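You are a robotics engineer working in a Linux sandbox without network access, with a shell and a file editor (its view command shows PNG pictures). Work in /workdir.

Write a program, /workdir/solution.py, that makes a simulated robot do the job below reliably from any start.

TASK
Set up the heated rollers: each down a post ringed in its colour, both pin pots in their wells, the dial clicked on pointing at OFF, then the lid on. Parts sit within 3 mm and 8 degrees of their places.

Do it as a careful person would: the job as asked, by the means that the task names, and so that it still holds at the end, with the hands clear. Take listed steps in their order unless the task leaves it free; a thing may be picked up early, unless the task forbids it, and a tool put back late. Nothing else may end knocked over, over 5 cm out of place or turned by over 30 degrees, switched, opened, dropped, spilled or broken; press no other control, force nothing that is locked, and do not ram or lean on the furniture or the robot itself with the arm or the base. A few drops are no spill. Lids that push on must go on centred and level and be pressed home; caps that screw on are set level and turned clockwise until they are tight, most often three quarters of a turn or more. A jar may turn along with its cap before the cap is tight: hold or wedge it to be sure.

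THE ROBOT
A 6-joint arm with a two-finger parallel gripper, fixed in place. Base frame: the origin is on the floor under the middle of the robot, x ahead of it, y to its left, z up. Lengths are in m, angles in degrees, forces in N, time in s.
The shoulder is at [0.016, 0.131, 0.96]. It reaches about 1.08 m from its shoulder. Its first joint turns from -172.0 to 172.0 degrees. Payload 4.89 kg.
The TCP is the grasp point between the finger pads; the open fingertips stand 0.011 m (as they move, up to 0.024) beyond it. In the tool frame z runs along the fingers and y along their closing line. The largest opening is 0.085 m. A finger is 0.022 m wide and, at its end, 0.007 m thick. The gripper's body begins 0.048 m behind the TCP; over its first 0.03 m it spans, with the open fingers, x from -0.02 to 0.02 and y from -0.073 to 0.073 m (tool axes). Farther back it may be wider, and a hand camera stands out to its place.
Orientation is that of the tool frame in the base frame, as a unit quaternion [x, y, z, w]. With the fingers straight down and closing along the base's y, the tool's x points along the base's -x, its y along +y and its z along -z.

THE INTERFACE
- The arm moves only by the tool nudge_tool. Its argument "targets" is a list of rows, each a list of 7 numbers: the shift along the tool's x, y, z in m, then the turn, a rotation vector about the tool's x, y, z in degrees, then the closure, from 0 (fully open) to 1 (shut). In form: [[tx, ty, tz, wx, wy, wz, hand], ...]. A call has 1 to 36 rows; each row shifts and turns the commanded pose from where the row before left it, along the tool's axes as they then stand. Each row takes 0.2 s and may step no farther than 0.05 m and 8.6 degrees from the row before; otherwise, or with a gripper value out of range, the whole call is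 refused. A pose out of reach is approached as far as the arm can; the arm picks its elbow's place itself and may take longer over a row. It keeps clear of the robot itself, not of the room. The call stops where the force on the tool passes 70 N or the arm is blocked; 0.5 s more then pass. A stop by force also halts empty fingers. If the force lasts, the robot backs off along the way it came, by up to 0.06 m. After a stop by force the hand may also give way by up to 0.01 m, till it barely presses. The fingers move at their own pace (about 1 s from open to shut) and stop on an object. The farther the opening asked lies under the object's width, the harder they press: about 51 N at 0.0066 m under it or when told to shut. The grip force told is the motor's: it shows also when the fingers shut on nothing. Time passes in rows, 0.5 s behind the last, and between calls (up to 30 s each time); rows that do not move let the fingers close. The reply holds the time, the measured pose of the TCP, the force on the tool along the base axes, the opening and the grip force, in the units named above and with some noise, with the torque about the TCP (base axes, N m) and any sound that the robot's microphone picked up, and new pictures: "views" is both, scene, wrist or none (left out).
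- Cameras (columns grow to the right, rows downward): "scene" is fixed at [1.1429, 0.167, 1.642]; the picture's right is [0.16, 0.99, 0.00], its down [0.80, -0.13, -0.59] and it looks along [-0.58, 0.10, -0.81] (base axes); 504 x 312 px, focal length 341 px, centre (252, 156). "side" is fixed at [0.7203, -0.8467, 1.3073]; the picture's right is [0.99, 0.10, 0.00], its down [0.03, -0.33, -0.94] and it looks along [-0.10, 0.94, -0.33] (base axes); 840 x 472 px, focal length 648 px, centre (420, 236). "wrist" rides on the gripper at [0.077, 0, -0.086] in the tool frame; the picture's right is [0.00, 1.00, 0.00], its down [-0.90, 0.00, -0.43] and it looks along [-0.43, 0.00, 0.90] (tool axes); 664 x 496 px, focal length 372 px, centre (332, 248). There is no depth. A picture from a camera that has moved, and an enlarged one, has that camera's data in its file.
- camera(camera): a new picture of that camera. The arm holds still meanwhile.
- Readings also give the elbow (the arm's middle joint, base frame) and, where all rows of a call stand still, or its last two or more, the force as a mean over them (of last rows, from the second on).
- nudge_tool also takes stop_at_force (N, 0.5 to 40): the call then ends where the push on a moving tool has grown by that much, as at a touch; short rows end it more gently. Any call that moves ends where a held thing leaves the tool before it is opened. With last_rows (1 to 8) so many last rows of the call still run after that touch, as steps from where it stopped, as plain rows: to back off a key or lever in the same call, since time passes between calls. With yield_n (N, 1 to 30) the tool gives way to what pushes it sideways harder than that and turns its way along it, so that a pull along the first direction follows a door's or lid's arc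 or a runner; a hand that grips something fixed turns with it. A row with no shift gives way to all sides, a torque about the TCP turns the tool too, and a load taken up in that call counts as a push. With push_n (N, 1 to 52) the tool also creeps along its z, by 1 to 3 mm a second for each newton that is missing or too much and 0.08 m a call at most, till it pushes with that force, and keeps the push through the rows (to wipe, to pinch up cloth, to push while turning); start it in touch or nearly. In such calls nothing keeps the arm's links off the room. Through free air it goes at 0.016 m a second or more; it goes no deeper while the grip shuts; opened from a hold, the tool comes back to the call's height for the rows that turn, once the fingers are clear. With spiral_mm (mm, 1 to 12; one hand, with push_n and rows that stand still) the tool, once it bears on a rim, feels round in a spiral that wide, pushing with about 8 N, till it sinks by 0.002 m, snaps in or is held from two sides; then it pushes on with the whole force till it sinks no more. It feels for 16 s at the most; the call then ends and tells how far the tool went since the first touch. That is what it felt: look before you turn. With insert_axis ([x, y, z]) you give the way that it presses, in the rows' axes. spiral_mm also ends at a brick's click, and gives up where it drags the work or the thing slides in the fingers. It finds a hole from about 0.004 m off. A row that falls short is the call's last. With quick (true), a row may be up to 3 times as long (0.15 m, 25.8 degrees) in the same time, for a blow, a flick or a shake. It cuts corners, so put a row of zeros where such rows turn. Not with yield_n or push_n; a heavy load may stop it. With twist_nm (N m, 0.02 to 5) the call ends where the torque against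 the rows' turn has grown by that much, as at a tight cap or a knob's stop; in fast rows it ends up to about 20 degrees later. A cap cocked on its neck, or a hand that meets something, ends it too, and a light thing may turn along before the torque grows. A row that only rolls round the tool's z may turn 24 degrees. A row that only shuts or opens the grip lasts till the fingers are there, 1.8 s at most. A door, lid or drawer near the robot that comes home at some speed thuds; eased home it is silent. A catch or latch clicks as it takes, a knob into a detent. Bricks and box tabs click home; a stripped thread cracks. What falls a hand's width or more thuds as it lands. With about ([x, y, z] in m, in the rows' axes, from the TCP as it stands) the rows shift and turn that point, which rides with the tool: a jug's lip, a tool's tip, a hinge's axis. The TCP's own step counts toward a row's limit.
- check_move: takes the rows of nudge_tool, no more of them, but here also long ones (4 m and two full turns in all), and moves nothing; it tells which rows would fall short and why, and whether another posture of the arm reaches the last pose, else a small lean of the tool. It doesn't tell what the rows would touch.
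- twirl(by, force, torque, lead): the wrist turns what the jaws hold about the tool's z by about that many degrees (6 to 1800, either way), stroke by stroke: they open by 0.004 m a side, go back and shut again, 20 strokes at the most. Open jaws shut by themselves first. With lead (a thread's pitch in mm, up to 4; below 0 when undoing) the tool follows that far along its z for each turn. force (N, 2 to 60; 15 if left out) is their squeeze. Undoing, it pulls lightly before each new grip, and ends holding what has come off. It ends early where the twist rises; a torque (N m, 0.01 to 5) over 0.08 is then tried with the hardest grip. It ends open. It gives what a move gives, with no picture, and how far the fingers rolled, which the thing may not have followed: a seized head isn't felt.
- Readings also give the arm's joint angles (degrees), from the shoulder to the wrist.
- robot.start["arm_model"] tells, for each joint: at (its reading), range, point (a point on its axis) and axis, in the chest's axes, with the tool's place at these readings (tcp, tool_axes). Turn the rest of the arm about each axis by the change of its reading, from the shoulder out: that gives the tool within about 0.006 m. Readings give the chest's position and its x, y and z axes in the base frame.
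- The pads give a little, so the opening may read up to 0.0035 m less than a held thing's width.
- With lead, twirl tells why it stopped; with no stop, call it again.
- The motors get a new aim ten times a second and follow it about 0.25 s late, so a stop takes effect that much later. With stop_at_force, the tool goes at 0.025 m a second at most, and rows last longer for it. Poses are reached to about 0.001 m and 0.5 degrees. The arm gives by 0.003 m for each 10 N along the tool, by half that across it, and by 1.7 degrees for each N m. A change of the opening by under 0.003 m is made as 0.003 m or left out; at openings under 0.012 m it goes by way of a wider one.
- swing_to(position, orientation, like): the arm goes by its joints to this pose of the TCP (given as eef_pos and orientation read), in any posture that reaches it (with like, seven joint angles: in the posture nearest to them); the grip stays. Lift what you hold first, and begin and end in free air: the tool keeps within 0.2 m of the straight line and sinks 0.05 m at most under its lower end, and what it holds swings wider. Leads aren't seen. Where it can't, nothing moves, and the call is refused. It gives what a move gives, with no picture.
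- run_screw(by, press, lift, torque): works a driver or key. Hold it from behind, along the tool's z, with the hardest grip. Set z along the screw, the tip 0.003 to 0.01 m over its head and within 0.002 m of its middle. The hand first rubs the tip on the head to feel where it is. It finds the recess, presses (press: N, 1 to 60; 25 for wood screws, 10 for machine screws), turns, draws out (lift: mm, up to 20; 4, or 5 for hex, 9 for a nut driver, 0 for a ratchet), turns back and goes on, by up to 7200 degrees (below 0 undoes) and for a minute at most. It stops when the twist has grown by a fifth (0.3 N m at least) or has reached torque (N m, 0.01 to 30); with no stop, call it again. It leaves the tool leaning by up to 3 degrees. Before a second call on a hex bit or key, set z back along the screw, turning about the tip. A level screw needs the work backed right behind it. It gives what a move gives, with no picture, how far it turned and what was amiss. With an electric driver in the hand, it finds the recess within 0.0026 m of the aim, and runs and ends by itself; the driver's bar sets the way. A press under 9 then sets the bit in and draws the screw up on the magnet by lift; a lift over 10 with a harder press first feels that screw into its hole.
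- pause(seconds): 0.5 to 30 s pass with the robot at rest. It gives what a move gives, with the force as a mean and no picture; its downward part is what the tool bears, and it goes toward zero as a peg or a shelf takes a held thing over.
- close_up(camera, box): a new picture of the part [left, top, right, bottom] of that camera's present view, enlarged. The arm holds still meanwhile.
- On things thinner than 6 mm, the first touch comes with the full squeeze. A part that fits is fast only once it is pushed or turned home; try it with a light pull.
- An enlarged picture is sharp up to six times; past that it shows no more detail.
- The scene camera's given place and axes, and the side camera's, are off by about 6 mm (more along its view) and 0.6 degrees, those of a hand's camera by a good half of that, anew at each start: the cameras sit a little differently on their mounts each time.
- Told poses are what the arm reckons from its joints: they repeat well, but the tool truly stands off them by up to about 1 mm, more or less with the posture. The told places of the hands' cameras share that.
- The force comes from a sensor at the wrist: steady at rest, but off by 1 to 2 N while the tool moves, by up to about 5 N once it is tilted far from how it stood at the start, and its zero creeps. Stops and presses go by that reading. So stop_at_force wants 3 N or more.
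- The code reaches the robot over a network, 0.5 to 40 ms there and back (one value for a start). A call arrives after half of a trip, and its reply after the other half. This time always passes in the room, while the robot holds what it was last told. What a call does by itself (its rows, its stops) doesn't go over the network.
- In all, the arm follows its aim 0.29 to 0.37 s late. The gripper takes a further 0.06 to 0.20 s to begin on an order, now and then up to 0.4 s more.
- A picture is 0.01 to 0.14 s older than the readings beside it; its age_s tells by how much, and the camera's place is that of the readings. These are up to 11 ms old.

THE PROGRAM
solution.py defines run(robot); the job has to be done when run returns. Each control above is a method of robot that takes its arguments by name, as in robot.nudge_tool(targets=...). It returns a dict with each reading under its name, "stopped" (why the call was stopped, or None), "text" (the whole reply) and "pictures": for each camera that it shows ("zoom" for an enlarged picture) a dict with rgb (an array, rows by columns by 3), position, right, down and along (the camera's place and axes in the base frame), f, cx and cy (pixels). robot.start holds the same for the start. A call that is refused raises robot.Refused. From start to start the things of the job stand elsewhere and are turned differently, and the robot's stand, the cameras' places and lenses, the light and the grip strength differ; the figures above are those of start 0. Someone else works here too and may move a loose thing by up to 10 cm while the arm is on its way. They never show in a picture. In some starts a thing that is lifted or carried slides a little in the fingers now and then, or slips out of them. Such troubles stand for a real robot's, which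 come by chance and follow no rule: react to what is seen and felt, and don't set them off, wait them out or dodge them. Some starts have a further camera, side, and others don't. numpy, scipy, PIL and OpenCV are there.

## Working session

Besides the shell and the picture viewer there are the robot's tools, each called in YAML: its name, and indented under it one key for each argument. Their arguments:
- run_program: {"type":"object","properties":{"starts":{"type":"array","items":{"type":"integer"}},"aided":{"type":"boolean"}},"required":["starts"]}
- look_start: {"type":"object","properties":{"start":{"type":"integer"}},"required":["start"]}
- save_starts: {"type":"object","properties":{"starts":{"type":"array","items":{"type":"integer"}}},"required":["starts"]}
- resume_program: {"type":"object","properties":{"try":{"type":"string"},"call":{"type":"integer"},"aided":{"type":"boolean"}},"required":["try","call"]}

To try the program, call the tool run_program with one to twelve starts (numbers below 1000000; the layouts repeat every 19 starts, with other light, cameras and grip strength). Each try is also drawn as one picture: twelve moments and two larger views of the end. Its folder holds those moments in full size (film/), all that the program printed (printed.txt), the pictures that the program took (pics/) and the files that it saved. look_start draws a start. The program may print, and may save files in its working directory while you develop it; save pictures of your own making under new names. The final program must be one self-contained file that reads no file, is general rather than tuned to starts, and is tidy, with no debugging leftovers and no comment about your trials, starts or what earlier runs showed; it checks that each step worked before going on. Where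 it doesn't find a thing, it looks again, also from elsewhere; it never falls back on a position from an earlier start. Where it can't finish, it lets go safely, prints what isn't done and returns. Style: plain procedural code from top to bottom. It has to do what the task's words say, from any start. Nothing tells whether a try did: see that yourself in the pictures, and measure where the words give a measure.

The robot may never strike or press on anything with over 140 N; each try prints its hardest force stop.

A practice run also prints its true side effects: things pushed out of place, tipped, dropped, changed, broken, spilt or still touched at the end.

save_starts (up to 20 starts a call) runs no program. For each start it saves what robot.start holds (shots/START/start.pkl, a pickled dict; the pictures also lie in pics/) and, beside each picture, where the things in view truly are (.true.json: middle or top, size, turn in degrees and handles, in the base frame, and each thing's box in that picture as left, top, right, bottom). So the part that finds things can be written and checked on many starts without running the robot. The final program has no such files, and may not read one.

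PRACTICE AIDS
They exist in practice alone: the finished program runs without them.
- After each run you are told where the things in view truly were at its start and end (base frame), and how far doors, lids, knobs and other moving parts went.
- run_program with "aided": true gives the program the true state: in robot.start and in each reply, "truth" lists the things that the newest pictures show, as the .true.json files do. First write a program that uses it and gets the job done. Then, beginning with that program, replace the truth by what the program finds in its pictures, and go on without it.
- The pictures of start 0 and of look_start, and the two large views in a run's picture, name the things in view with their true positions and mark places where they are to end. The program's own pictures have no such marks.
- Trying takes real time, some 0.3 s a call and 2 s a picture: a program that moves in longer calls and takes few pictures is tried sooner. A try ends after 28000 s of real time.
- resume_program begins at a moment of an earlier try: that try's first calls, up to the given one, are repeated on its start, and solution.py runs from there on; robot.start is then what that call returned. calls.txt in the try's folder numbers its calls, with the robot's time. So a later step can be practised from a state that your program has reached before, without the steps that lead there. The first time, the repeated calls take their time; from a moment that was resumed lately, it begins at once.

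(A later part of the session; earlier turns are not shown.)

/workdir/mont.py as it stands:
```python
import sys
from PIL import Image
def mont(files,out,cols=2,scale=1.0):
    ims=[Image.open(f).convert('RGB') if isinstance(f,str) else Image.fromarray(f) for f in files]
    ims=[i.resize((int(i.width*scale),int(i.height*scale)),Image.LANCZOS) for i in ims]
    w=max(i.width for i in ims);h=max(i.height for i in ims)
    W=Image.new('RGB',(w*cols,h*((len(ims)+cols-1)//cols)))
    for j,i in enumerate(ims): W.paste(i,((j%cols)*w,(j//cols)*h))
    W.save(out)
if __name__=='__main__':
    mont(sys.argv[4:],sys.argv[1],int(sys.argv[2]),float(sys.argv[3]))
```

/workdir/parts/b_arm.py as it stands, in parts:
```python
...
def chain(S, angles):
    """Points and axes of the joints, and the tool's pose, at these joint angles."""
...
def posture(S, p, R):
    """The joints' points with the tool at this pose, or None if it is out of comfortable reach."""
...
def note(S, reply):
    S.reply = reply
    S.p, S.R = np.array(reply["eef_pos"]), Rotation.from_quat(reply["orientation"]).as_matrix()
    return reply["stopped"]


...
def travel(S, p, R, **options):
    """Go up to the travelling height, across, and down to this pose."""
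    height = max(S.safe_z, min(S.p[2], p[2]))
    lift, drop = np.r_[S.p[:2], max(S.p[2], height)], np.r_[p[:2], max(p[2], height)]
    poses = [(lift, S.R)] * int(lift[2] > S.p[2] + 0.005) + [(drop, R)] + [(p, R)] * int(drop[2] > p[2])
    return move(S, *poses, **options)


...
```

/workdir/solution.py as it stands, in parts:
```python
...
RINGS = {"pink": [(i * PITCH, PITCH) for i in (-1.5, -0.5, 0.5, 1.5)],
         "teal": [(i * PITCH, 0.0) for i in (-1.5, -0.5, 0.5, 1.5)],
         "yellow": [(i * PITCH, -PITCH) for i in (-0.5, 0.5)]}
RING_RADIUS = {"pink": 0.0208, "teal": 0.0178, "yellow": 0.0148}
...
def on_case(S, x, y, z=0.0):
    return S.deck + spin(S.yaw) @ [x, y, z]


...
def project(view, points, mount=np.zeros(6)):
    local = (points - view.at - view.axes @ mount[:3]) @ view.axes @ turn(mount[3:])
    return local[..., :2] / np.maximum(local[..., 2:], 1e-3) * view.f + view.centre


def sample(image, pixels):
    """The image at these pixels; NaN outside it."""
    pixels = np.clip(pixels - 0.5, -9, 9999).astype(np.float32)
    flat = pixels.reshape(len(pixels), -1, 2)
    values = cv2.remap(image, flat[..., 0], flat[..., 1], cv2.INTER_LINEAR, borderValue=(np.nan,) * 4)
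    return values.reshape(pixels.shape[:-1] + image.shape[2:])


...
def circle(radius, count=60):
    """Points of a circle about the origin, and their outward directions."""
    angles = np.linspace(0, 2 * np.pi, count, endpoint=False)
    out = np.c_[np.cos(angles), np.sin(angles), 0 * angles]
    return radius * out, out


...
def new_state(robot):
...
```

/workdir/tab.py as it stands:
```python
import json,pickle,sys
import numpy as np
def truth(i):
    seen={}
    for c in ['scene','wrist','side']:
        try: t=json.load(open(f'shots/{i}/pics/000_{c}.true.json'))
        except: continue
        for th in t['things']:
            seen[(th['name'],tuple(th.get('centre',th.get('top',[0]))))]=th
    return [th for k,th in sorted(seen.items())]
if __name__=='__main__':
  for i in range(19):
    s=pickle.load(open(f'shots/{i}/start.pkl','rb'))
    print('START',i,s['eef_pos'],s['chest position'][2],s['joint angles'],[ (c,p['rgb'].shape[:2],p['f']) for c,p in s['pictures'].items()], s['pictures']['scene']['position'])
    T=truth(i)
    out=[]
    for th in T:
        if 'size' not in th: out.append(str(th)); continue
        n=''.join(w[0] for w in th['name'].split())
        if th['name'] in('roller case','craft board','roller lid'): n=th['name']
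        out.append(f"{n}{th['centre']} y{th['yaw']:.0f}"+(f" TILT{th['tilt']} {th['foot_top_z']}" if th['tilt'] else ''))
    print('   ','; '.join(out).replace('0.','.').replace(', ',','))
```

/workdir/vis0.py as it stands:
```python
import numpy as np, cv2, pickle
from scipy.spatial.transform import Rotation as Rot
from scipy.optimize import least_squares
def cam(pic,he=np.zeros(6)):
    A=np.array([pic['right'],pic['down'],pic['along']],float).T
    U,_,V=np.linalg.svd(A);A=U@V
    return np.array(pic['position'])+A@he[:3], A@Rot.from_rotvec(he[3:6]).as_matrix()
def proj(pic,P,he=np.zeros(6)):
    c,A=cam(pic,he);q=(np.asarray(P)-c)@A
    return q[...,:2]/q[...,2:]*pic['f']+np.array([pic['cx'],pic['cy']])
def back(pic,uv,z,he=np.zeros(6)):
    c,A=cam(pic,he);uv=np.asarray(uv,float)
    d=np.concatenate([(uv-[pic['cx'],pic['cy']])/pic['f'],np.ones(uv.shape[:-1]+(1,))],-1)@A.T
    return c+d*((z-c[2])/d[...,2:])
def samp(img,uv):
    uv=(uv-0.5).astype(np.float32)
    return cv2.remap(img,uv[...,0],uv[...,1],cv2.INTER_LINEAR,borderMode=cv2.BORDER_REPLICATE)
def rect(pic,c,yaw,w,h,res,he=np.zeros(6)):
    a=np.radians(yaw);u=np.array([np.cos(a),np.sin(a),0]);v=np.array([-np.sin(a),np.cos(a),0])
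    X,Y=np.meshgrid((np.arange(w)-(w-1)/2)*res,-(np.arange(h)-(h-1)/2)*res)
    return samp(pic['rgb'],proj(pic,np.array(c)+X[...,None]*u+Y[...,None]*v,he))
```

View /workdir/v/a.png

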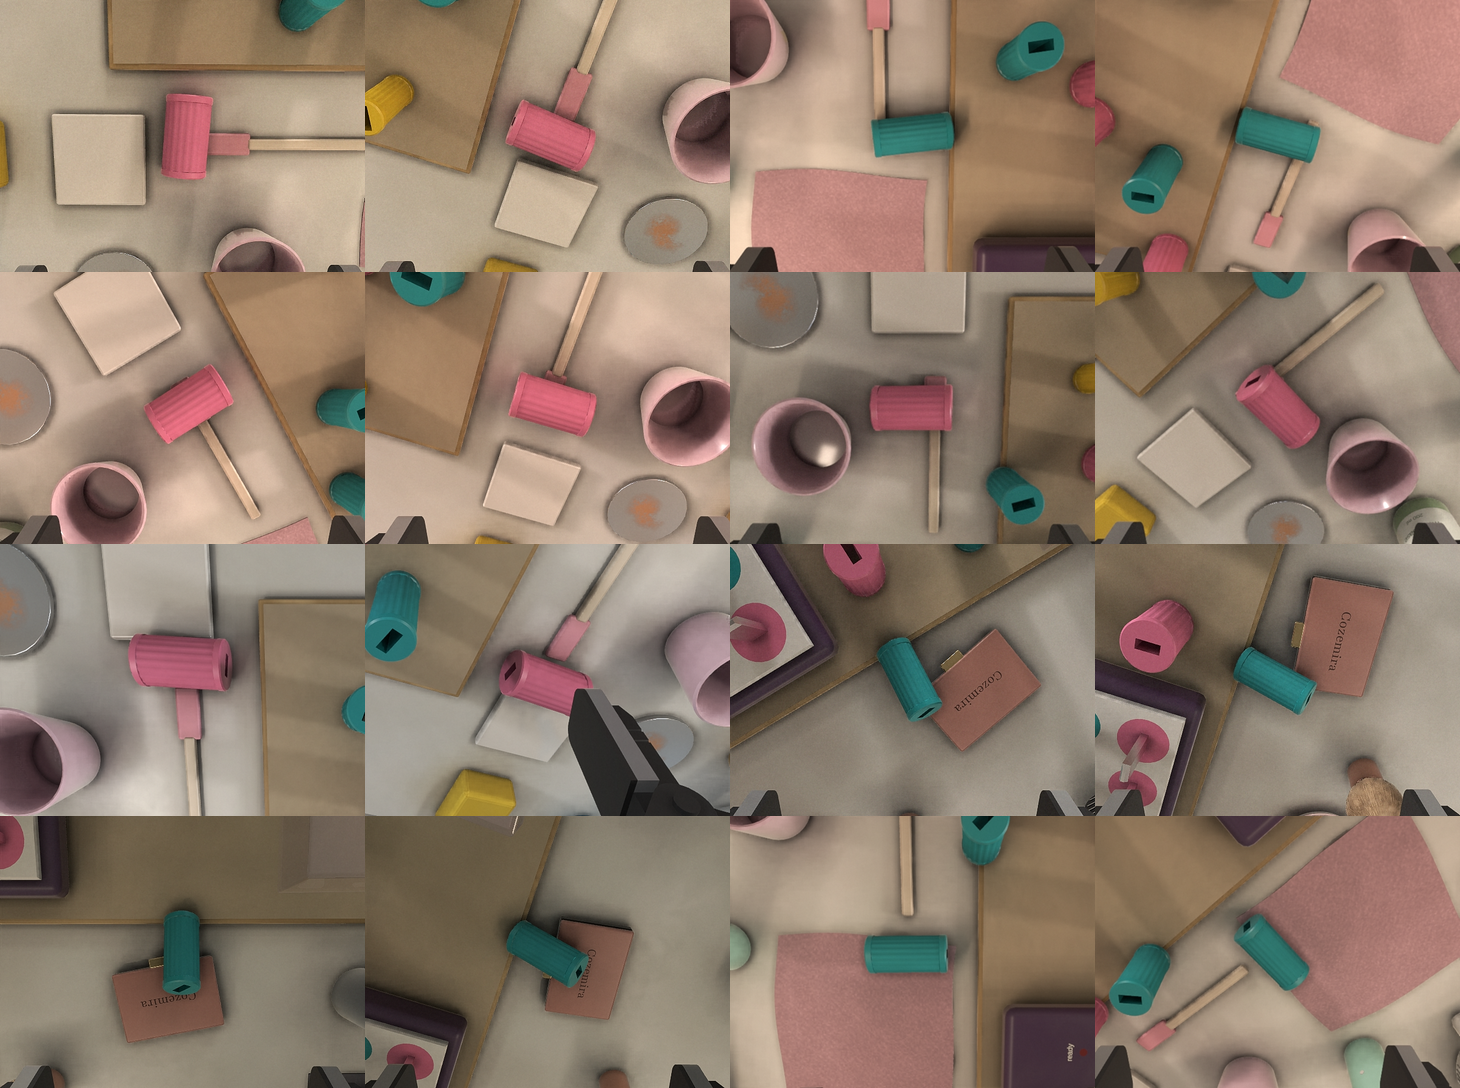

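View /workdir/v/b.png

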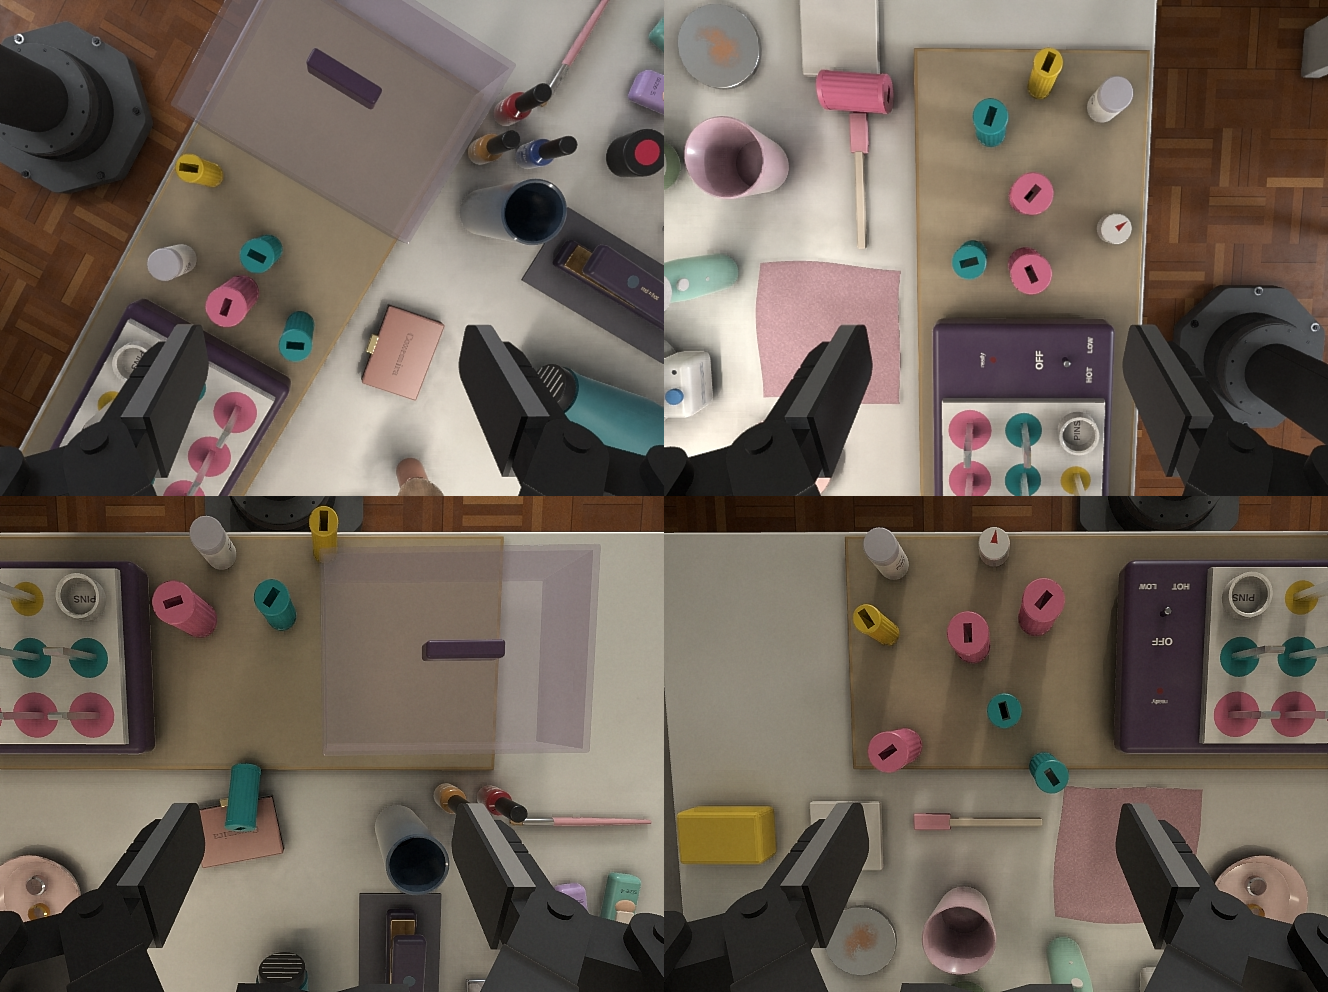

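```bash
cd /workdir; cat > t5.py <<'E'
from vis0 import *
from mont import mont
he=np.load('x0.npy')[:6]
def grid(im,res,st=0.005):
    im=im.copy();h,w=im.shape[:2]
    for k in range(-40,41):
        px=int(round((w-1)/2+k*st/res));py=int(round((h-1)/2+k*st/res))
        if 0<=px<w: im[::5,px]=(0,255,0) if k else (255,0,0)
        if 0<=py<h: im[py,::5]=(0,255,0) if k else (255,0,0)
    return im
L=lambda n,k: list(pickle.load(open(f'runs/002_start0/{n}.pkl','rb'))[k]['pictures'].values())[0]
ims=[grid(rect(L('right',1),[.802,.145,.83],-85,420,420,.0001,he),.0001),
 grid(rect(L('right',1),[.805,.065,.813],-45,420,420,.0002,he),.0002),
 grid(rect(L('dial',1),[.72,.076,.785],6,420,420,.0001,he),.0001),
 grid(rect(L('lid',1),[.314,.628,.866],45,420,420,.0002,he),.0002),
 grid(rect(L('lid',0),[.314,.628,.848],45,420,420,.000625,he),.000625,.02),
 grid(rect(L('lid2',1),[.314,.628,.848],45,420,420,.000625,he),.000625,.02)]
mont(ims,'v/a.png',3)
E
python3 t5.py; python3 -c "
from PIL import Image
im=Image.open('/workdir/shots/0/pics/000_side.png').crop((230,0,400,230)).resize((510,690),Image.LANCZOS); 
import os;print(sorted(os.listdir('/workdir/runs/002_start0/film')))
"
```

```text
['00_0s.png', '01_0s.png', '02_6s.png', '03_6s.png', '04_11s.png', '05_11s.png', '06_17s.png', '07_17s.png', '08_22s.png', '09_22s.png', '10_26s.png', '11_26s.png']
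```

View /workdir/v/a.png

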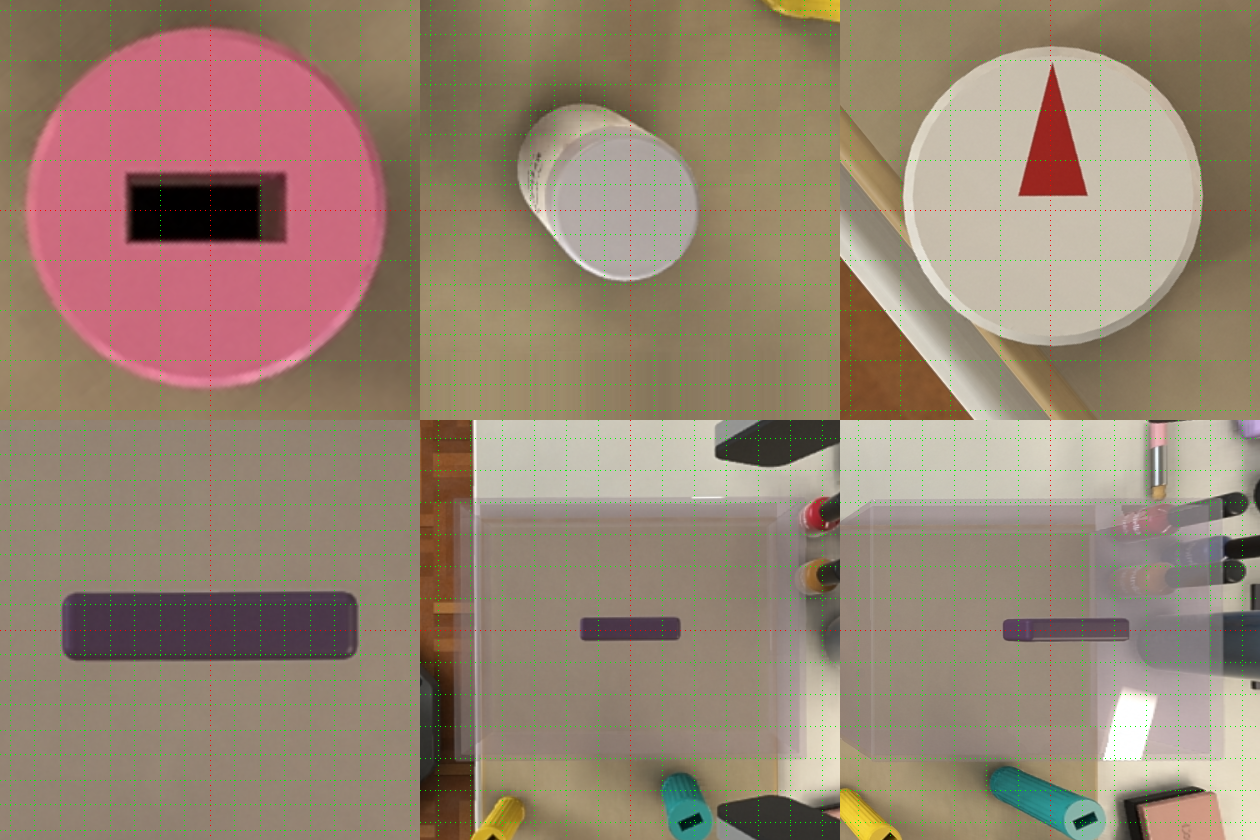

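```bash
cd /workdir
cat > dev.py <<'E'
import pickle,glob,json
from solution import *
from tab import truth
from mont import mont
def load(s,run='004'):
    out,deck,yaw,mount=pickle.load(open(f'runs/{run}_start{s}/survey.pkl','rb'))
    S=new_state(SimpleNamespace(start=pickle.load(open(f'shots/{s%19}/start.pkl','rb'))))
    S.deck,S.yaw,S.mount=deck,yaw,mount
    views=[]
    for d,p,R in out:
        v=SimpleNamespace(**d); v.rgb=v.rgb.astype(np.float32); v.lab=cv2.cvtColor(v.rgb/255,cv2.COLOR_RGB2Lab); v.p,v.R=p,R; views.append(v)
    return S,views
NAME={'large roller':'pink','medium roller':'teal','small roller':'yellow','pin pot':'pot','heat dial':'dial','roller lid':'lid'}
def parts(s): return [(NAME[t['name']],t) for t in truth(s%19) if t['name'] in NAME]
E
cat > t6.py <<'E'
from dev import *
def ch(v): return np.log((v[...,[0,2]]+4)/(v[...,1:2]+4))
for s in (2,3,6,7,12,14,15,17):
    S,views=load(s)
    o={}
    for v in views[:4]:
        for c,pl in RINGS.items():
            for p in pl:
                x=sample(v.rgb,project(v,on_case(S,*p)+circle(RING_RADIUS[c]-.003)[0]))
                if not np.isnan(x).any(): o.setdefault('R'+c,[]).append(np.median(x,0))
        x=sample(v.rgb,project(v,on_case(S,0,-.026)+circle(.004)[0]))
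        if not np.isnan(x).any(): o.setdefault('deck',[]).append(np.median(x,0))
        x=sample(v.rgb,project(v,on_case(S,.15,.02,-.01)+circle(.004)[0]))
        if not np.isnan(x).any(): o.setdefault('case',[]).append(np.median(x,0))
        x=sample(v.rgb,project(v,on_case(S,.21,-.09,-.041)+circle(.004)[0]))
        if not np.isnan(x).any(): o.setdefault('board',[]).append(np.median(x,0))
        for k,t in parts(s):
            if t['tilt']: continue
            r={'lid':.003}.get(k,.0105)
            px=project(v,np.r_[t['centre'][:2],t['foot_top_z'][1]]+circle(r)[0])
            x=sample(v.rgb,px)
            if not np.isnan(x).any() and px[:,1].max()<300: o.setdefault(k,[]).append(np.median(x,0))
    print(s,' '.join(f"{k}:{np.median(np.array(o[k])[:,1]):.0f}({np.median(ch(np.array(o[k])),0)[0]:.2f},{np.median(ch(np.array(o[k])),0)[1]:.2f})" for k in ['Rpink','pink','Rteal','teal','Ryellow','yellow','deck','pot','dial','board','case','lid'] if k in o).replace('0.','.'))
E
python3 t6.py
```

```text
2 Rpink:102(.65,.09) pink:111(.66,.12) Rteal:105(-.77,-.10) teal:145(-.88,-.09) Ryellow:130(.24,-1.17) yellow:171(.24,-1.18) deck:169(.09,-.13) pot:172(.09,-.06) dial:193(.10,-.13) board:136(.18,-.28) case:60(.28,.13) lid:71(.29,.16)
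3 Rpink:91(.71,.10) pink:90(.72,.13) Rteal:65(-.14,-.10) teal:116(-.91,-.08) Ryellow:44(.14,-.11) yellow:143(.29,-1.10) deck:34(.14,-.14) pot:135(.14,-.06) dial:167(.14,-.12) board:119(.23,-.27) case:50(.35,.16)
6 Rpink:102(.70,.11) pink:121(.70,.14) Rteal:109(-.73,-.07) teal:149(-.86,-.07) Ryellow:129(.30,-1.09) yellow:184(.27,-1.12) deck:185(.14,-.12) pot:188(.13,-.04) dial:219(.14,-.11) board:155(.21,-.26) case:67(.35,.17) lid:70(.36,.22)
7 Rpink:75(.66,.13) pink:90(.66,.16) Rteal:78(-.79,-.06) teal:111(-.93,-.05) Ryellow:90(.26,-1.11) yellow:140(.23,-1.12) deck:137(.09,-.12) pot:135(.08,-.02) dial:175(.08,-.09) board:112(.20,-.23) case:48(.28,.18) lid:46(.28,.21)
12 Rpink:84(.67,.10) pink:93(.67,.13) Rteal:84(-.73,-.08) teal:114(-.82,-.08) Ryellow:99(.27,-.99) yellow:147(.25,-1.01) deck:148(.10,-.13) pot:150(.11,-.05) dial:178(.10,-.11) board:118(.20,-.27) case:51(.30,.15) lid:54(.30,.19)
14 Rpink:92(.61,.19) pink:103(.62,.21) Rteal:99(-.94,-.01) teal:126(-1.01,-.00) Ryellow:112(.19,-1.03) yellow:152(.19,-1.05) deck:166(.04,-.05) pot:154(.04,.02) dial:191(.03,-.04) board:133(.12,-.19) case:57(.24,.25) lid:47(.25,.28)
15 Rpink:76(.62,.15) pink:99(.64,.18) Rteal:86(-.83,-.03) teal:121(-1.00,-.03) Ryellow:108(.22,-1.16) yellow:158(.20,-1.10) deck:150(.06,-.08) pot:160(.06,-.00) dial:194(.06,-.07) board:135(.14,-.23) case:51(.25,.20) lid:59(.28,.26)
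17 Rpink:68(.63,.12) pink:76(.65,.14) Rteal:71(-.89,-.08) teal:102(-.97,-.07) Ryellow:89(.22,-1.15) yellow:118(.21,-1.22) deck:140(.06,-.12) pot:118(.06,-.04) dial:151(.06,-.10) board:106(.15,-.26) case:42(.26,.18) lid:46(.26,.21)
```

```bash
cd /workdir
cat > parts/a_head.py <<'E'
"""Set up the heated rollers: rollers on their posts, pin pots in their wells, dial on, lid on.

The hand camera is calibrated on the coloured rings of the case.  Each part is then found,
measured from close by, gripped, looked at in the hand, lowered by touch and checked in its place.
"""
from types import SimpleNamespace

import cv2
import numpy as np
from scipy.spatial.transform import Rotation

UP = np.array([0.0, 0.0, 1.0])
CAMERA = np.array([0.077, 0.0, -0.086])      # the hand camera's place in the tool frame
OPEN = 0.085

# The case, in the frame of its deck: x toward the dial, y toward the pink row, z up.
PITCH = 0.052
PLACES = {"pink": [(i * PITCH, PITCH) for i in (-1.5, -0.5, 0.5, 1.5)],
          "teal": [(i * PITCH, 0.0) for i in (-1.5, -0.5, 0.5, 1.5)],
          "yellow": [(i * PITCH, -PITCH) for i in (-0.5, 0.5)],
          "pot": [(i * PITCH, -PITCH) for i in (-1.5, 1.5)],
          "dial": [(0.1445, -0.040)],
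          "lid": [(0.0, 0.0)]}
ROLLERS = ("pink", "teal", "yellow")
BOARD_Z = -0.0415

# The parts.  A part's frame has its origin in the middle of its top, z up, x along slot, arrow or handle.
WIDTH = {"pink": 0.036, "teal": 0.030, "yellow": 0.024, "pot": 0.030, "dial": 0.030, "lid": 0.014}
HEIGHT = {"pink": 0.062, "teal": 0.062, "yellow": 0.062, "pot": 0.045, "dial": 0.017, "lid": 0.098}
PAINT = {"pink": (185, 103, 133), "teal": (44, 130, 135), "yellow": (182, 156, 55), "pot": (165, 165, 178),
         "dial": (190, 190, 194), "lid": (66, 53, 74), "deck": (170, 170, 170)}
TINT_SPREAD = {"pink": 0.14, "teal": 0.45, "yellow": 0.35, "pot": 0.07, "dial": 0.08, "lid": 0.13}


# ---------------------------------------------------------------- geometry

def turn(vector):
    """Rotation matrix of a rotation vector in radians."""
    return cv2.Rodrigues(np.asarray(vector, float))[0]


def spin(degrees):
    return turn(UP * np.radians(degrees))


def turn_of(R):
    return Rotation.from_matrix(R).as_rotvec()


def unit(v):
    return v / (np.linalg.norm(v, axis=-1, keepdims=True) + 1e-12)


def heading(v):
    return np.degrees(np.arctan2(v[1], v[0]))


def wrap(angle, period=360.0):
    return (angle + period / 2) % period - period / 2


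def slant(R):
    """Degrees by which a part's axis is off the vertical."""
    return np.degrees(np.arccos(np.clip(R[2, 2], -1, 1)))


def facing(yaw, lean=0.0):
    """Tool axes: fingers down, camera looking toward yaw, fingertips swung back by lean."""
    return spin(yaw) @ np.diag([-1.0, 1.0, -1.0]) @ turn([0, np.radians(lean), 0])


def on_case(S, x, y, z=0.0):
    return S.deck + spin(S.yaw) @ [x, y, z]


def in_case(S, points):
    return (np.asarray(points) - S.deck) @ spin(S.yaw)


def circle(radius, z=0.0, count=48):
    angles = np.linspace(0, 2 * np.pi, count, endpoint=False)
    return np.c_[radius * np.cos(angles), radius * np.sin(angles), np.full(count, z)]


def oblong(length, width, z=0.0, corner=0.0):
    """Outline of a rectangle with rounded corners."""
    return np.vstack([circle(corner, z, 12) + [x * (length / 2 - corner), y * (width / 2 - corner), 0]
                      for x in (-1, 1) for y in (-1, 1)])


def plane(centre, yaw, half, cell):
    """A level square grid of points; its rows run along yaw."""
    ticks = np.arange(-round(half / cell), round(half / cell) + 1) * cell
    x, y = np.meshgrid(ticks, ticks)
    return centre + np.dstack([x, y, 0 * x]) @ spin(yaw).T


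E
cat > parts/c_pic.py <<'E'
# ---------------------------------------------------------------- pictures

def lab_of(rgb):
    return cv2.cvtColor(np.float32(np.atleast_2d(rgb)[None] if np.ndim(rgb) < 3 else rgb) / 255, cv2.COLOR_RGB2Lab).squeeze()


def tint_of(rgb):
    """Colour without brightness: the logarithms of red over green and blue over green."""
    rgb = np.float32(rgb) + 4
    return np.log(rgb[..., ::2] / rgb[..., 1:2])


def likeness(rgb, kind):
    """From 0 to 1, how much each pixel has the colour of this kind of part."""
    off = np.linalg.norm(tint_of(rgb) - tint_of(PAINT[kind]), axis=-1) / TINT_SPREAD[kind]
    return np.nan_to_num(1 / (1 + off ** 4))


def as_view(S, picture):
    """A white-balanced picture with its camera's pose as told."""
    axes = Rotation.from_matrix(np.array([picture["right"], picture["down"], picture["along"]]).T).as_matrix()
    rgb = np.float32(picture["rgb"] / S.white)
    return SimpleNamespace(at=np.array(picture["position"]), axes=axes, f=picture["f"], rgb=rgb, lab=lab_of(rgb),
                           centre=np.array([picture["cx"], picture["cy"]]))


def remount(view, mount):
    """The view with its camera shifted and turned in its own axes."""
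    return SimpleNamespace(**{**vars(view), "at": view.at + view.axes @ mount[:3], "axes": view.axes @ turn(mount[3:])})


def project(view, points):
    local = (points - view.at) @ view.axes
    return local[..., :2] / np.maximum(local[..., 2:], 1e-3) * view.f + view.centre


def sample(image, pixels):
    """The image at these pixels; NaN outside it."""
    flat = np.float32(np.clip(pixels - 0.5, -9, 9999)).reshape(len(pixels), -1, 2)
    values = cv2.remap(image, flat[..., 0], flat[..., 1], cv2.INTER_LINEAR, borderValue=(np.nan,) * 4)
    return values.reshape(pixels.shape[:-1] + image.shape[2:])


def snap(S, point=None, half=0.0):
    """A picture from the hand camera: the whole view, or enlarged to this far round a point."""
    if point is None:
        return remount(as_view(S, S.robot.camera(camera="wrist")["pictures"]["wrist"]), S.mount)
    whole = S.robot.start["pictures"]["wrist"]
    size = np.array(whole["rgb"].shape[1::-1])
    local = (S.R.T @ (point - S.p) - CAMERA) @ S.lens
    box = np.minimum(size * half * whole["f"] / np.linalg.norm(local) / size[1], size / 2)
    middle = np.clip(local[:2] / local[2] * whole["f"] + [whole["cx"], whole["cy"]], box, size - box)
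    reply = S.robot.close_up(camera="wrist", box=[int(round(v)) for v in np.r_[middle - box, middle + box]])
    return remount(as_view(S, reply["pictures"]["zoom"]), S.mount)


def look_at(S, target, distance, yaw, lean=15.0, sight=None):
    """Bring the hand camera to see a point, as nearly with this yaw, lean and line of sight as the reach allows."""
    outward = unit((target - S.base) * [1, 1, 0])
    for slope in np.arange(0, 0.9, 0.1):
        for turned in (0, 25, -25, 50, -50):
            R = facing(yaw + turned, lean)
            R = turn(np.cross(outward, UP) * slope) @ R
            p = target - distance * (R @ [-0.26, 0, 0.966]) - R @ CAMERA
            if posture(S, p, R) is not None:
                return not travel(S, p, R)
    return False


# ---------------------------------------------------------------- fitting shapes to edges

def shape_of(kind):
    """The convex outlines of a thing: points, the colour change at the edge, and the side they face if flat."""
    def toward(colour):
        return unit((lab_of(PAINT[colour]) - lab_of(PAINT["deck"])) * [0, 1, 1])

    if kind == "case":
        return [(circle(WIDTH[colour] / 2 + 0.0028) + [*place, 0], toward(colour), UP)
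                for colour in ROLLERS for place in PLACES[colour]]
    if kind == "lid":
        handle = [oblong(0.060, 0.014, z, 0.0025) for z in (-0.0025, -0.019)] + [oblong(0.0585, 0.0125, -0.0007, 0.0018)]
        return [(np.vstack(handle), np.array([-0.7, 0.5, -0.5]), None),
                (np.vstack([oblong(0.222, 0.166, z) for z in (-0.021, -HEIGHT[kind])]), np.array([0.0, 1.5, -2.0]), None)]
    radius, height = WIDTH[kind] / 2, HEIGHT[kind]
    body = np.vstack([circle(radius - 0.0008, 0), circle(radius, -0.0008), circle(radius, 0.0008 - height)])
    if kind == "pot":
        return [(body, None, None)]
    if kind == "dial":
        return [(body, None, None), (np.array([[0, -0.0035, 0], [0, 0.0035, 0], [0.0133, 0, 0]]), np.array([-0.5, 0.7, 0]), UP)]
    return [(body, toward(kind), None), (oblong(0.016, 0.007), -np.array([1.0, 0, 0]), UP)]


def trace(view, cloud, weights, reach, count=64):
    """Points round the silhouette of a convex cloud, the nearest real edges, their normals and their strengths."""
    pixels = project(view, cloud)
    order = cv2.convexHull(np.float32(pixels), returnPoints=False)[:, 0]
    sides = pixels[np.roll(order, -1)] - pixels[order]
    lengths = np.linalg.norm(sides, axis=1)
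    along = (np.arange(count) + 0.5) / count * lengths.sum()
    k = np.searchsorted(np.cumsum(lengths), along)
    share = ((np.cumsum(lengths)[k] - along) / lengths[k])[:, None]
    points = share * cloud[order[k]] + (1 - share) * cloud[np.roll(order, -1)[k]]
    normals = unit(sides[k][:, ::-1] * [1, -1])
    scale = view.f / np.linalg.norm(points - view.at, axis=1)
    span = int(reach * scale.mean() * 2) + 5
    lines = project(view, points)[:, None] + normals[:, None] * np.arange(-span, span + 1)[:, None] / 2
    profile = cv2.GaussianBlur(sample(view.lab, lines), (5, 1), 0)
    change = profile[:, :-6] - profile[:, 6:]
    change = np.linalg.norm(change * [0.7, 1.5, 1.5], axis=2) if weights is None else change @ weights
    inside = ~np.isnan(change).any(1)
    change = np.nan_to_num(change)
    rows, best = np.arange(count), np.clip(change.argmax(1), 1, change.shape[1] - 2)
    left, peak, right = (change[rows, best + i] for i in (-1, 0, 1))
    offset = best + 3 - span + np.clip((left - right) / np.minimum(2 * (left - 2 * peak + right), -1e-6), -0.5, 0.5)
    found = lines[:, span] + normals * offset[:, None] / 2
    strength = np.where(peak >= np.maximum(left, right), peak, 0.0)
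    return points[inside], found[inside], (normals / scale[:, None])[inside], strength[inside]


def fit(views, kind, p, R, doubt, reaches=(0.004, 0.002, 0.001, 0.001), outlines=None):
    """Fit a thing's pose to the edges in some views.

    doubt gives the expected error of its place (m) and turn (rad) in base axes and, if it has
    twelve numbers, of the camera's mount.  The result's match is, for each outline, the share
    of it that lies on an edge.
    """
    doubt = np.r_[doubt, np.zeros(12 - len(doubt))]
    shape, x = shape_of(kind)[:outlines], np.zeros(12)

    def misses(x):
        R1, moved = turn(x[3:6]) @ R, [remount(view, x[6:]) for view in views]
        return np.concatenate([((project(moved[i], p + x[:3] + local @ R1.T) - found) * normals).sum(1)
                               for i, local, found, normals in seen] + [[]])

    for reach in reaches:
        p1, R1, seen, strengths, owners = p + x[:3], turn(x[3:6]) @ R, [], [[]], [[]]
        for i, view in enumerate(remount(view, x[6:]) for view in views):
            for number, (cloud, weights, side) in enumerate(shape):
                if side is None or unit(view.at - p1) @ R1 @ side > 0.3:
                    size = np.ptp(cloud[:, :2], axis=0).min()
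                    points, found, normals, strength = trace(view, p1 + cloud @ R1.T, weights, min(reach, size / 2))
                    seen.append((i, (points - p1) @ R1, found, normals))
                    strengths.append(strength)
                    owners.append(np.full(len(points), number))
        strong, owners, noise = np.concatenate(strengths) > 2.5, np.concatenate(owners), max(reach / 4, 0.00025)
        for _ in range(3):
            miss = misses(x)
            J = np.array([(misses(x + 1e-3 * step) - miss) * 1e3 if step.any() else 0 * miss for step in np.diag(doubt)])
            weight = strong / (noise ** 2 + miss ** 2) / 8
            x = x - doubt * np.linalg.solve(J * weight @ J.T + np.eye(12), J @ (weight * miss) + x / (doubt + 1e-12))
    good = strong & (abs(misses(x)) < 0.0006)
    match = np.array([good[owners == n].sum() / max((owners == n).sum(), 32) for n in range(len(shape))])
    return SimpleNamespace(kind=kind, p=p + x[:3], R=turn(x[3:6]) @ R, mount=x[6:], match=match)


E
cat > parts/e_find.py <<'E'
# ---------------------------------------------------------------- finding the parts

def mark_yaw(view, kind, p, R):
    """Direction of a roller's slot or the dial's arrow in the part's own frame, or None if there is none."""
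    grid = plane(np.zeros(3), 0, 0.0135, 0.0005)
    lab, radius = np.nan_to_num(sample(view.lab, project(view, p + grid @ R.T))), np.linalg.norm(grid, axis=2)
    if kind == "dial":
        red = (lab[..., 1] > 12) & (radius < 0.0135)
        return heading(grid[red].mean(0)) if 60 < red.sum() < 450 else None
    face = np.median(lab[(radius > 0.009) & (radius < 0.011), 0])
    dark = np.clip(0.9 * face - lab[..., 0], 0, 0.15 * face) * (radius < 0.010)
    if np.median(lab[radius < 0.003, 0]) > 0.85 * face:
        return None
    return np.degrees(np.angle((dark * (grid[..., 0] + 1j * grid[..., 1]) ** 2).sum())) / 2


def spot_standing(view, kind, centre, half):
    """Upright round parts of one kind whose tops are about level with centre and within half of it."""
    ground = plane(centre, 0, half + 0.02, 0.001)
    pixels = project(view, ground)
    rgb, lab = sample(view.rgb, pixels), sample(view.lab, pixels)
    radius = WIDTH[kind] / 2
    distance = np.linalg.norm(plane(np.zeros(3), 0, 0.02, 0.001), axis=2)
    ring = np.float32((distance > (0.009 if kind in ROLLERS else 0)) & (distance < radius - 0.001))
    face = cv2.filter2D(likeness(cv2.GaussianBlur(rgb, (3, 3), 0), kind), -1, ring / ring.sum())
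    rows, columns = np.nonzero(face[20:-20, 20:-20] > 0.55) + np.array([[20], [20]])
    rim = np.zeros(face.shape, np.float32)
    for inner, outer in zip(circle(radius * 1000 - 2, 0, 24), circle(radius * 1000 + 2, 0, 24)):
        (x0, y0, _), (x1, y1, _) = np.round([inner, outer]).astype(int)
        step = np.nan_to_num(np.linalg.norm(lab[rows + y0, columns + x0] - lab[rows + y1, columns + x1], axis=1))
        rim[rows, columns] += np.minimum(step / 10, 1) / 24
    if kind in ROLLERS:
        light = np.nan_to_num(lab[..., 0])
        rim *= np.clip(3 - 3 * cv2.blur(light, (5, 5)) / (cv2.filter2D(light, -1, ring / ring.sum()) + 1e-3), 0, 1)
    score = cv2.GaussianBlur(rim * face, (5, 5), 0)
    things = []
    for _ in range(10):
        _, best, _, (column, row) = cv2.minMaxLoc(score)
        if best < 0.3:
            break
        cv2.circle(score, (column, row), 22, 0, -1)
        p = ground[row, column]
        yaw = 0.0 if kind == "pot" else mark_yaw(view, kind, p, np.eye(3))
        if yaw is not None:
            thing = fit([view], kind, p, spin(yaw), [0.003, 0.003, 0.006, 0, 0, 0.2 * (kind != "pot")])
            print("   cand", kind, p.round(3), round(best, 2), thing.match.round(2), thing.p.round(4)) if DEBUG else None  # DEV
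            if thing.match.min() > 0.5:
                things.append(thing)
    return things


def spot_blobs(view, kind, centre, half, known):
    """Middles and directions of patches in a part's colour and size that belong to none of the known things."""
    ground = plane(centre, 0, half, 0.001)
    mask = likeness(cv2.GaussianBlur(view.rgb, (3, 3), 0), kind)
    for thing in known:
        hull = cv2.convexHull(np.int32(project(view, thing.p + shape_of(thing.kind)[0][0] @ thing.R.T)))
        cv2.fillConvexPoly(mask, hull, 0)
    mask = np.uint8(np.nan_to_num(sample(mask, project(view, ground))) > 0.5)
    mask = cv2.morphologyEx(cv2.morphologyEx(mask, cv2.MORPH_CLOSE, np.ones((3, 3))), cv2.MORPH_OPEN, np.ones((7, 7)))
    length, width = 0.060 if kind == "lid" else HEIGHT[kind], WIDTH[kind]
    blobs = []
    for contour in cv2.findContours(mask, cv2.RETR_EXTERNAL, cv2.CHAIN_APPROX_NONE)[0]:
        (column, row), sides, angle = cv2.minAreaRect(contour)
        long, short = max(sides) / 1000, min(sides) / 1000
        if 0.7 * length < long < length + 0.03 and 0.65 * width < short < width + 0.02:
            blobs.append((ground[int(row), int(column)], angle + 90 * (sides[1] > sides[0])))
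    return blobs


def spot(S, view, centre, half):
    """All the loose parts that a view shows round centre."""
    def level(height):
        return np.r_[centre[:2], S.deck[2] + BOARD_Z + height]

    things = [thing for kind in ROLLERS + ("pot", "dial") for thing in spot_standing(view, kind, level(HEIGHT[kind]), half)]
    for p, yaw in spot_blobs(view, "lid", level(HEIGHT["lid"] - 0.008), half, []):
        thing = fit([view], "lid", p + 0.008 * UP, spin(yaw), [0.004, 0.004, 0.004, 0, 0, 0.1], outlines=1)
        print("   lid", p.round(3), thing.match.round(2), thing.p.round(4)) if DEBUG else None  # DEV
        things += [thing] * int(thing.match[0] > 0.6)
    for kind in ROLLERS:
        for p, yaw in spot_blobs(view, kind, level(WIDTH[kind] / 2 - 0.004), half, things):
            R = spin(yaw) @ turn([0, np.pi / 2, 0])
            thing = fit([view], kind, p + R[:, 2] * HEIGHT[kind] / 2, R, [0.006, 0.006, 0.008, 0.2, 0.2, 0.2],
                        (0.008, 0.004, 0.002, 0.001), outlines=1)
            print("   lying", kind, p.round(3), thing.match.round(2), (thing.p - thing.R[:, 2] * .031).round(4), slant(thing.R).round()) if DEBUG else None  # DEV
            things += [thing] * int(thing.match[0] > 0.6)
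    return things


E
cat > parts/d_case.py <<'E'
# ---------------------------------------------------------------- the case

def match_case(view, centre, half, heights, yaws, cell):
    """Score, deck centre and yaw of the best match of the case's colours in a view."""
    grid = plane(np.zeros(3), 0, 0.17, cell)
    pattern = np.zeros(grid.shape, np.float32) + lab_of(PAINT["lid"])
    pattern[(abs(grid[..., 0]) < 0.106) & (abs(grid[..., 1]) < 0.079)] = lab_of(PAINT["deck"])
    for colour in ROLLERS:
        for place in PLACES[colour]:
            pattern[np.linalg.norm(grid[..., :2] - place, axis=2) < WIDTH[colour] / 2 + 0.003] = lab_of(PAINT[colour])
    rows, columns = abs(grid[:, 0, 1]) < 0.088, grid[0, :, 0] > -0.115
    pattern, corner = pattern[rows][:, columns] * np.float32([0.4, 1, 1]), grid[rows][:, columns][0, 0]
    best = (0.0, None, None)
    for z in heights:
        for yaw in yaws:
            ground = plane(np.r_[centre[:2], z], yaw, half, cell)
            image = sample(view.lab, project(view, ground))
            filler = np.random.default_rng(0).normal([50, 0, 0], 1, image.shape)
            image = np.float32(np.where(np.isnan(image), filler, image) * [0.4, 1, 1])
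            _, score, _, (x, y) = cv2.minMaxLoc(cv2.matchTemplate(image, pattern, cv2.TM_CCOEFF_NORMED))
            if score > best[0]:
                best = (score, ground[y, x] - spin(yaw) @ corner, yaw)
    return best


def find_case(S):
    """Rough pose of the case from the first pictures, or else from a sweep of the hand camera."""
    level = S.base[2] - 0.15
    for azimuth in [None] + [heading(S.p - S.base) + k for k in (0, 45, -45, 90, -90)]:
        if azimuth is None:
            views = [as_view(S, S.robot.start["pictures"][name]) for name in ("scene", "wrist")]
        else:
            look_at(S, np.r_[(S.base + spin(azimuth) @ [0.62, 0, 0])[:2], level], 0.45, azimuth)
            views = [snap(S), as_view(S, S.robot.camera(camera="scene")["pictures"]["scene"])]
        for view in views:
            score, deck, yaw = match_case(view, S.base, 1.1, [level], range(0, 360, 10), 0.005)
            if score > 0.45 and look_at(S, deck, 0.33, yaw + 90):
                score, deck, yaw = match_case(snap(S), deck, 0.3, deck[2] + np.arange(-0.06, 0.061, 0.012),
                                              yaw + np.arange(-10, 11, 2), 0.0025)
                if score > 0.6:
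                    S.deck, S.yaw = deck, yaw
                    return True
    return False


def calibrate(S):
    """Fit the case's pose and the error of the camera's mount to the rings, seen from all round."""
    views = [snap(S) for yaw, lean in ((90, 25), (90, -15), (135, 0), (225, 0), (45, 0), (-45, 0))
             if look_at(S, S.deck, 0.27, S.yaw + yaw, lean)]
    doubt = [0.01, 0.01, 0.01, 0, 0, 0.04] + [0.004] * 3 + [0.008] * 3
    case = fit(views, "case", S.deck, spin(S.yaw), doubt, (0.012, 0.008, 0.005, 0.003, 0.002, 0.001, 0.001))
    print("calib", len(views), case.match.round(2), np.round(case.mount[:3] * 1000, 2), np.degrees(case.mount[3:]).round(2), case.p.round(4), heading(case.R[:, 0]).round(2))  # DEV
    if len(views) < 4 or np.median(case.match) < 0.5:
        return False
    S.mount, S.deck, S.yaw = case.mount, case.p, heading(case.R[:, 0])
    S.safe_z = S.deck[2] + 0.16
    bare = np.array([on_case(S, x * PITCH, y * PITCH) for x in (-1, 0, 1) for y in (-0.5, 0.5)])
    colours = np.vstack([sample(view.rgb, project(remount(view, S.mount), bare)) for view in views])
    S.white = np.nanmedian(colours / colours[:, 1:2], axis=0)
    return True


E
cat > parts/z_state.py <<'E'
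DEBUG = False  # DEV
def new_state(robot):
    S = SimpleNamespace(robot=robot, closure=0.0, mount=np.zeros(6), white=np.ones(3), things=[], filled=[])
    note(S, robot.start)
    S.base = chain(S, robot.start["joint angles"])[0][0]
    S.lens = S.R.T @ as_view(S, robot.start["pictures"]["wrist"]).axes
    S.safe_z = S.p[2]
    return S


E
cat parts/a_head.py parts/b_arm.py parts/c_pic.py parts/d_case.py parts/e_find.py parts/z_state.py > solution.py
cat > dev.py <<'E'
import pickle,glob,json,time,sys
import solution
from solution import *
from tab import truth
from mont import mont
def load(s,run='004'):
    out,deck,yaw,mount=pickle.load(open(f'runs/{run}_start{s}/survey.pkl','rb'))
    S=new_state(SimpleNamespace(start=pickle.load(open(f'shots/{s%19}/start.pkl','rb'))))
    S.deck,S.yaw,S.mount=deck,yaw,mount
    views=[]
    for d,p,R in out:
        v=SimpleNamespace(**d); v.rgb=v.rgb.astype(np.float32); v.p,v.R=p,R; views.append(v)
    bare = np.array([on_case(S, x * PITCH, y * PITCH) for x in (-1, 0, 1) for y in (-0.5, 0.5)])
    c=sample(views[1].rgb,project(views[1],bare)); S.white=np.nanmedian(c/c[:,1:2],0)
    for v in views: v.rgb=np.float32(v.rgb/S.white); v.lab=lab_of(v.rgb)
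    return S,views
NAME={'large roller':'pink','medium roller':'teal','small roller':'yellow','pin pot':'pot','heat dial':'dial','roller lid':'lid'}
def parts(s): return [(NAME[t['name']],t) for t in truth(s%19) if t['name'] in NAME]
def middle(t): return t.p-t.R[:,2]*HEIGHT[t.kind]/2
E
cat > t7.py <<'E'
from dev import *
solution.DEBUG=len(sys.argv)>1
for s in [int(a) for a in sys.argv[1:]] or (2,3,6,7,12,14,15,17):
    S,views=load(s)
    P=parts(s);hit=[0]*len(P);errs=[];false=[];t0=time.time()
    for v,(x,y) in zip(views[:4],((-0.3,0.03),(0.03,0.1),(0.3,0.03),(0.3,0.15))):
        for t in spot(S,v,on_case(S,x,y),0.26):
            d=[np.linalg.norm(middle(t)-q['centre'])+(k!=t.kind) for k,q in P];j=int(np.argmin(d))
            if d[j]<0.02:
                hit[j]+=1
                e=wrap(heading(t.R[:,0])-P[j][1]['yaw']-90*(t.kind=='dial'),360 if t.kind=='dial' else 180) if t.kind!='pot' and not P[j][1]['tilt'] else 0
                errs.append((d[j]*1000,abs(e),t.match.min()))
            else: false.append((t.kind,in_case(S,t.p).round(2).tolist(),t.match.round(2).tolist(),round(slant(t.R))))
    errs=np.array(errs)
    print(s,'missed',[(k,q['centre'],q['tilt']) for (k,q),h in zip(P,hit) if not h],'hits',''.join(map(str,hit)),'med',np.median(errs,0).round(2),'max',errs.max(0).round(1),'false',false,round(time.time()-t0,1))
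E
python3 t7.py
```

```text
2 missed [] hits 12322123211112 med [2.06 0.24 0.94] max [5.3 1.5 1. ] false [] 2.5
3 missed [('pot', [0.771, 0.091, 0.79], 0), ('lid', [0.243, 0.78, 0.817], 0)] hits 22222122210012 med [2.71 0.45 0.94] max [7.7 2.4 1. ] false [] 2.2
6 missed [] hits 22322123211111 med [1.8  0.26 0.95] max [8.  1.2 1. ] false [] 2.3
7 missed [] hits 22222112211112 med [2.9  0.26 0.88] max [7.5 3.4 1. ] false [] 2.5
12 missed [] hits 22222122212112 med [2.84 0.52 0.96] max [6.5 2.4 1. ] false [] 2.4
14 missed [] hits 22222222212112 med [2.51 0.27 0.97] max [6.4 2.2 1. ] false [] 2.3
15 missed [] hits 21222122212112 med [1.4  0.18 0.95] max [9.2 2.1 1. ] false [] 2.6
17 missed [('lid', [0.234, 0.576, 0.817], 0)] hits 22222123311011 med [1.68 0.41 0.95] max [6.1 3.8 1. ] false [] 2.4
```

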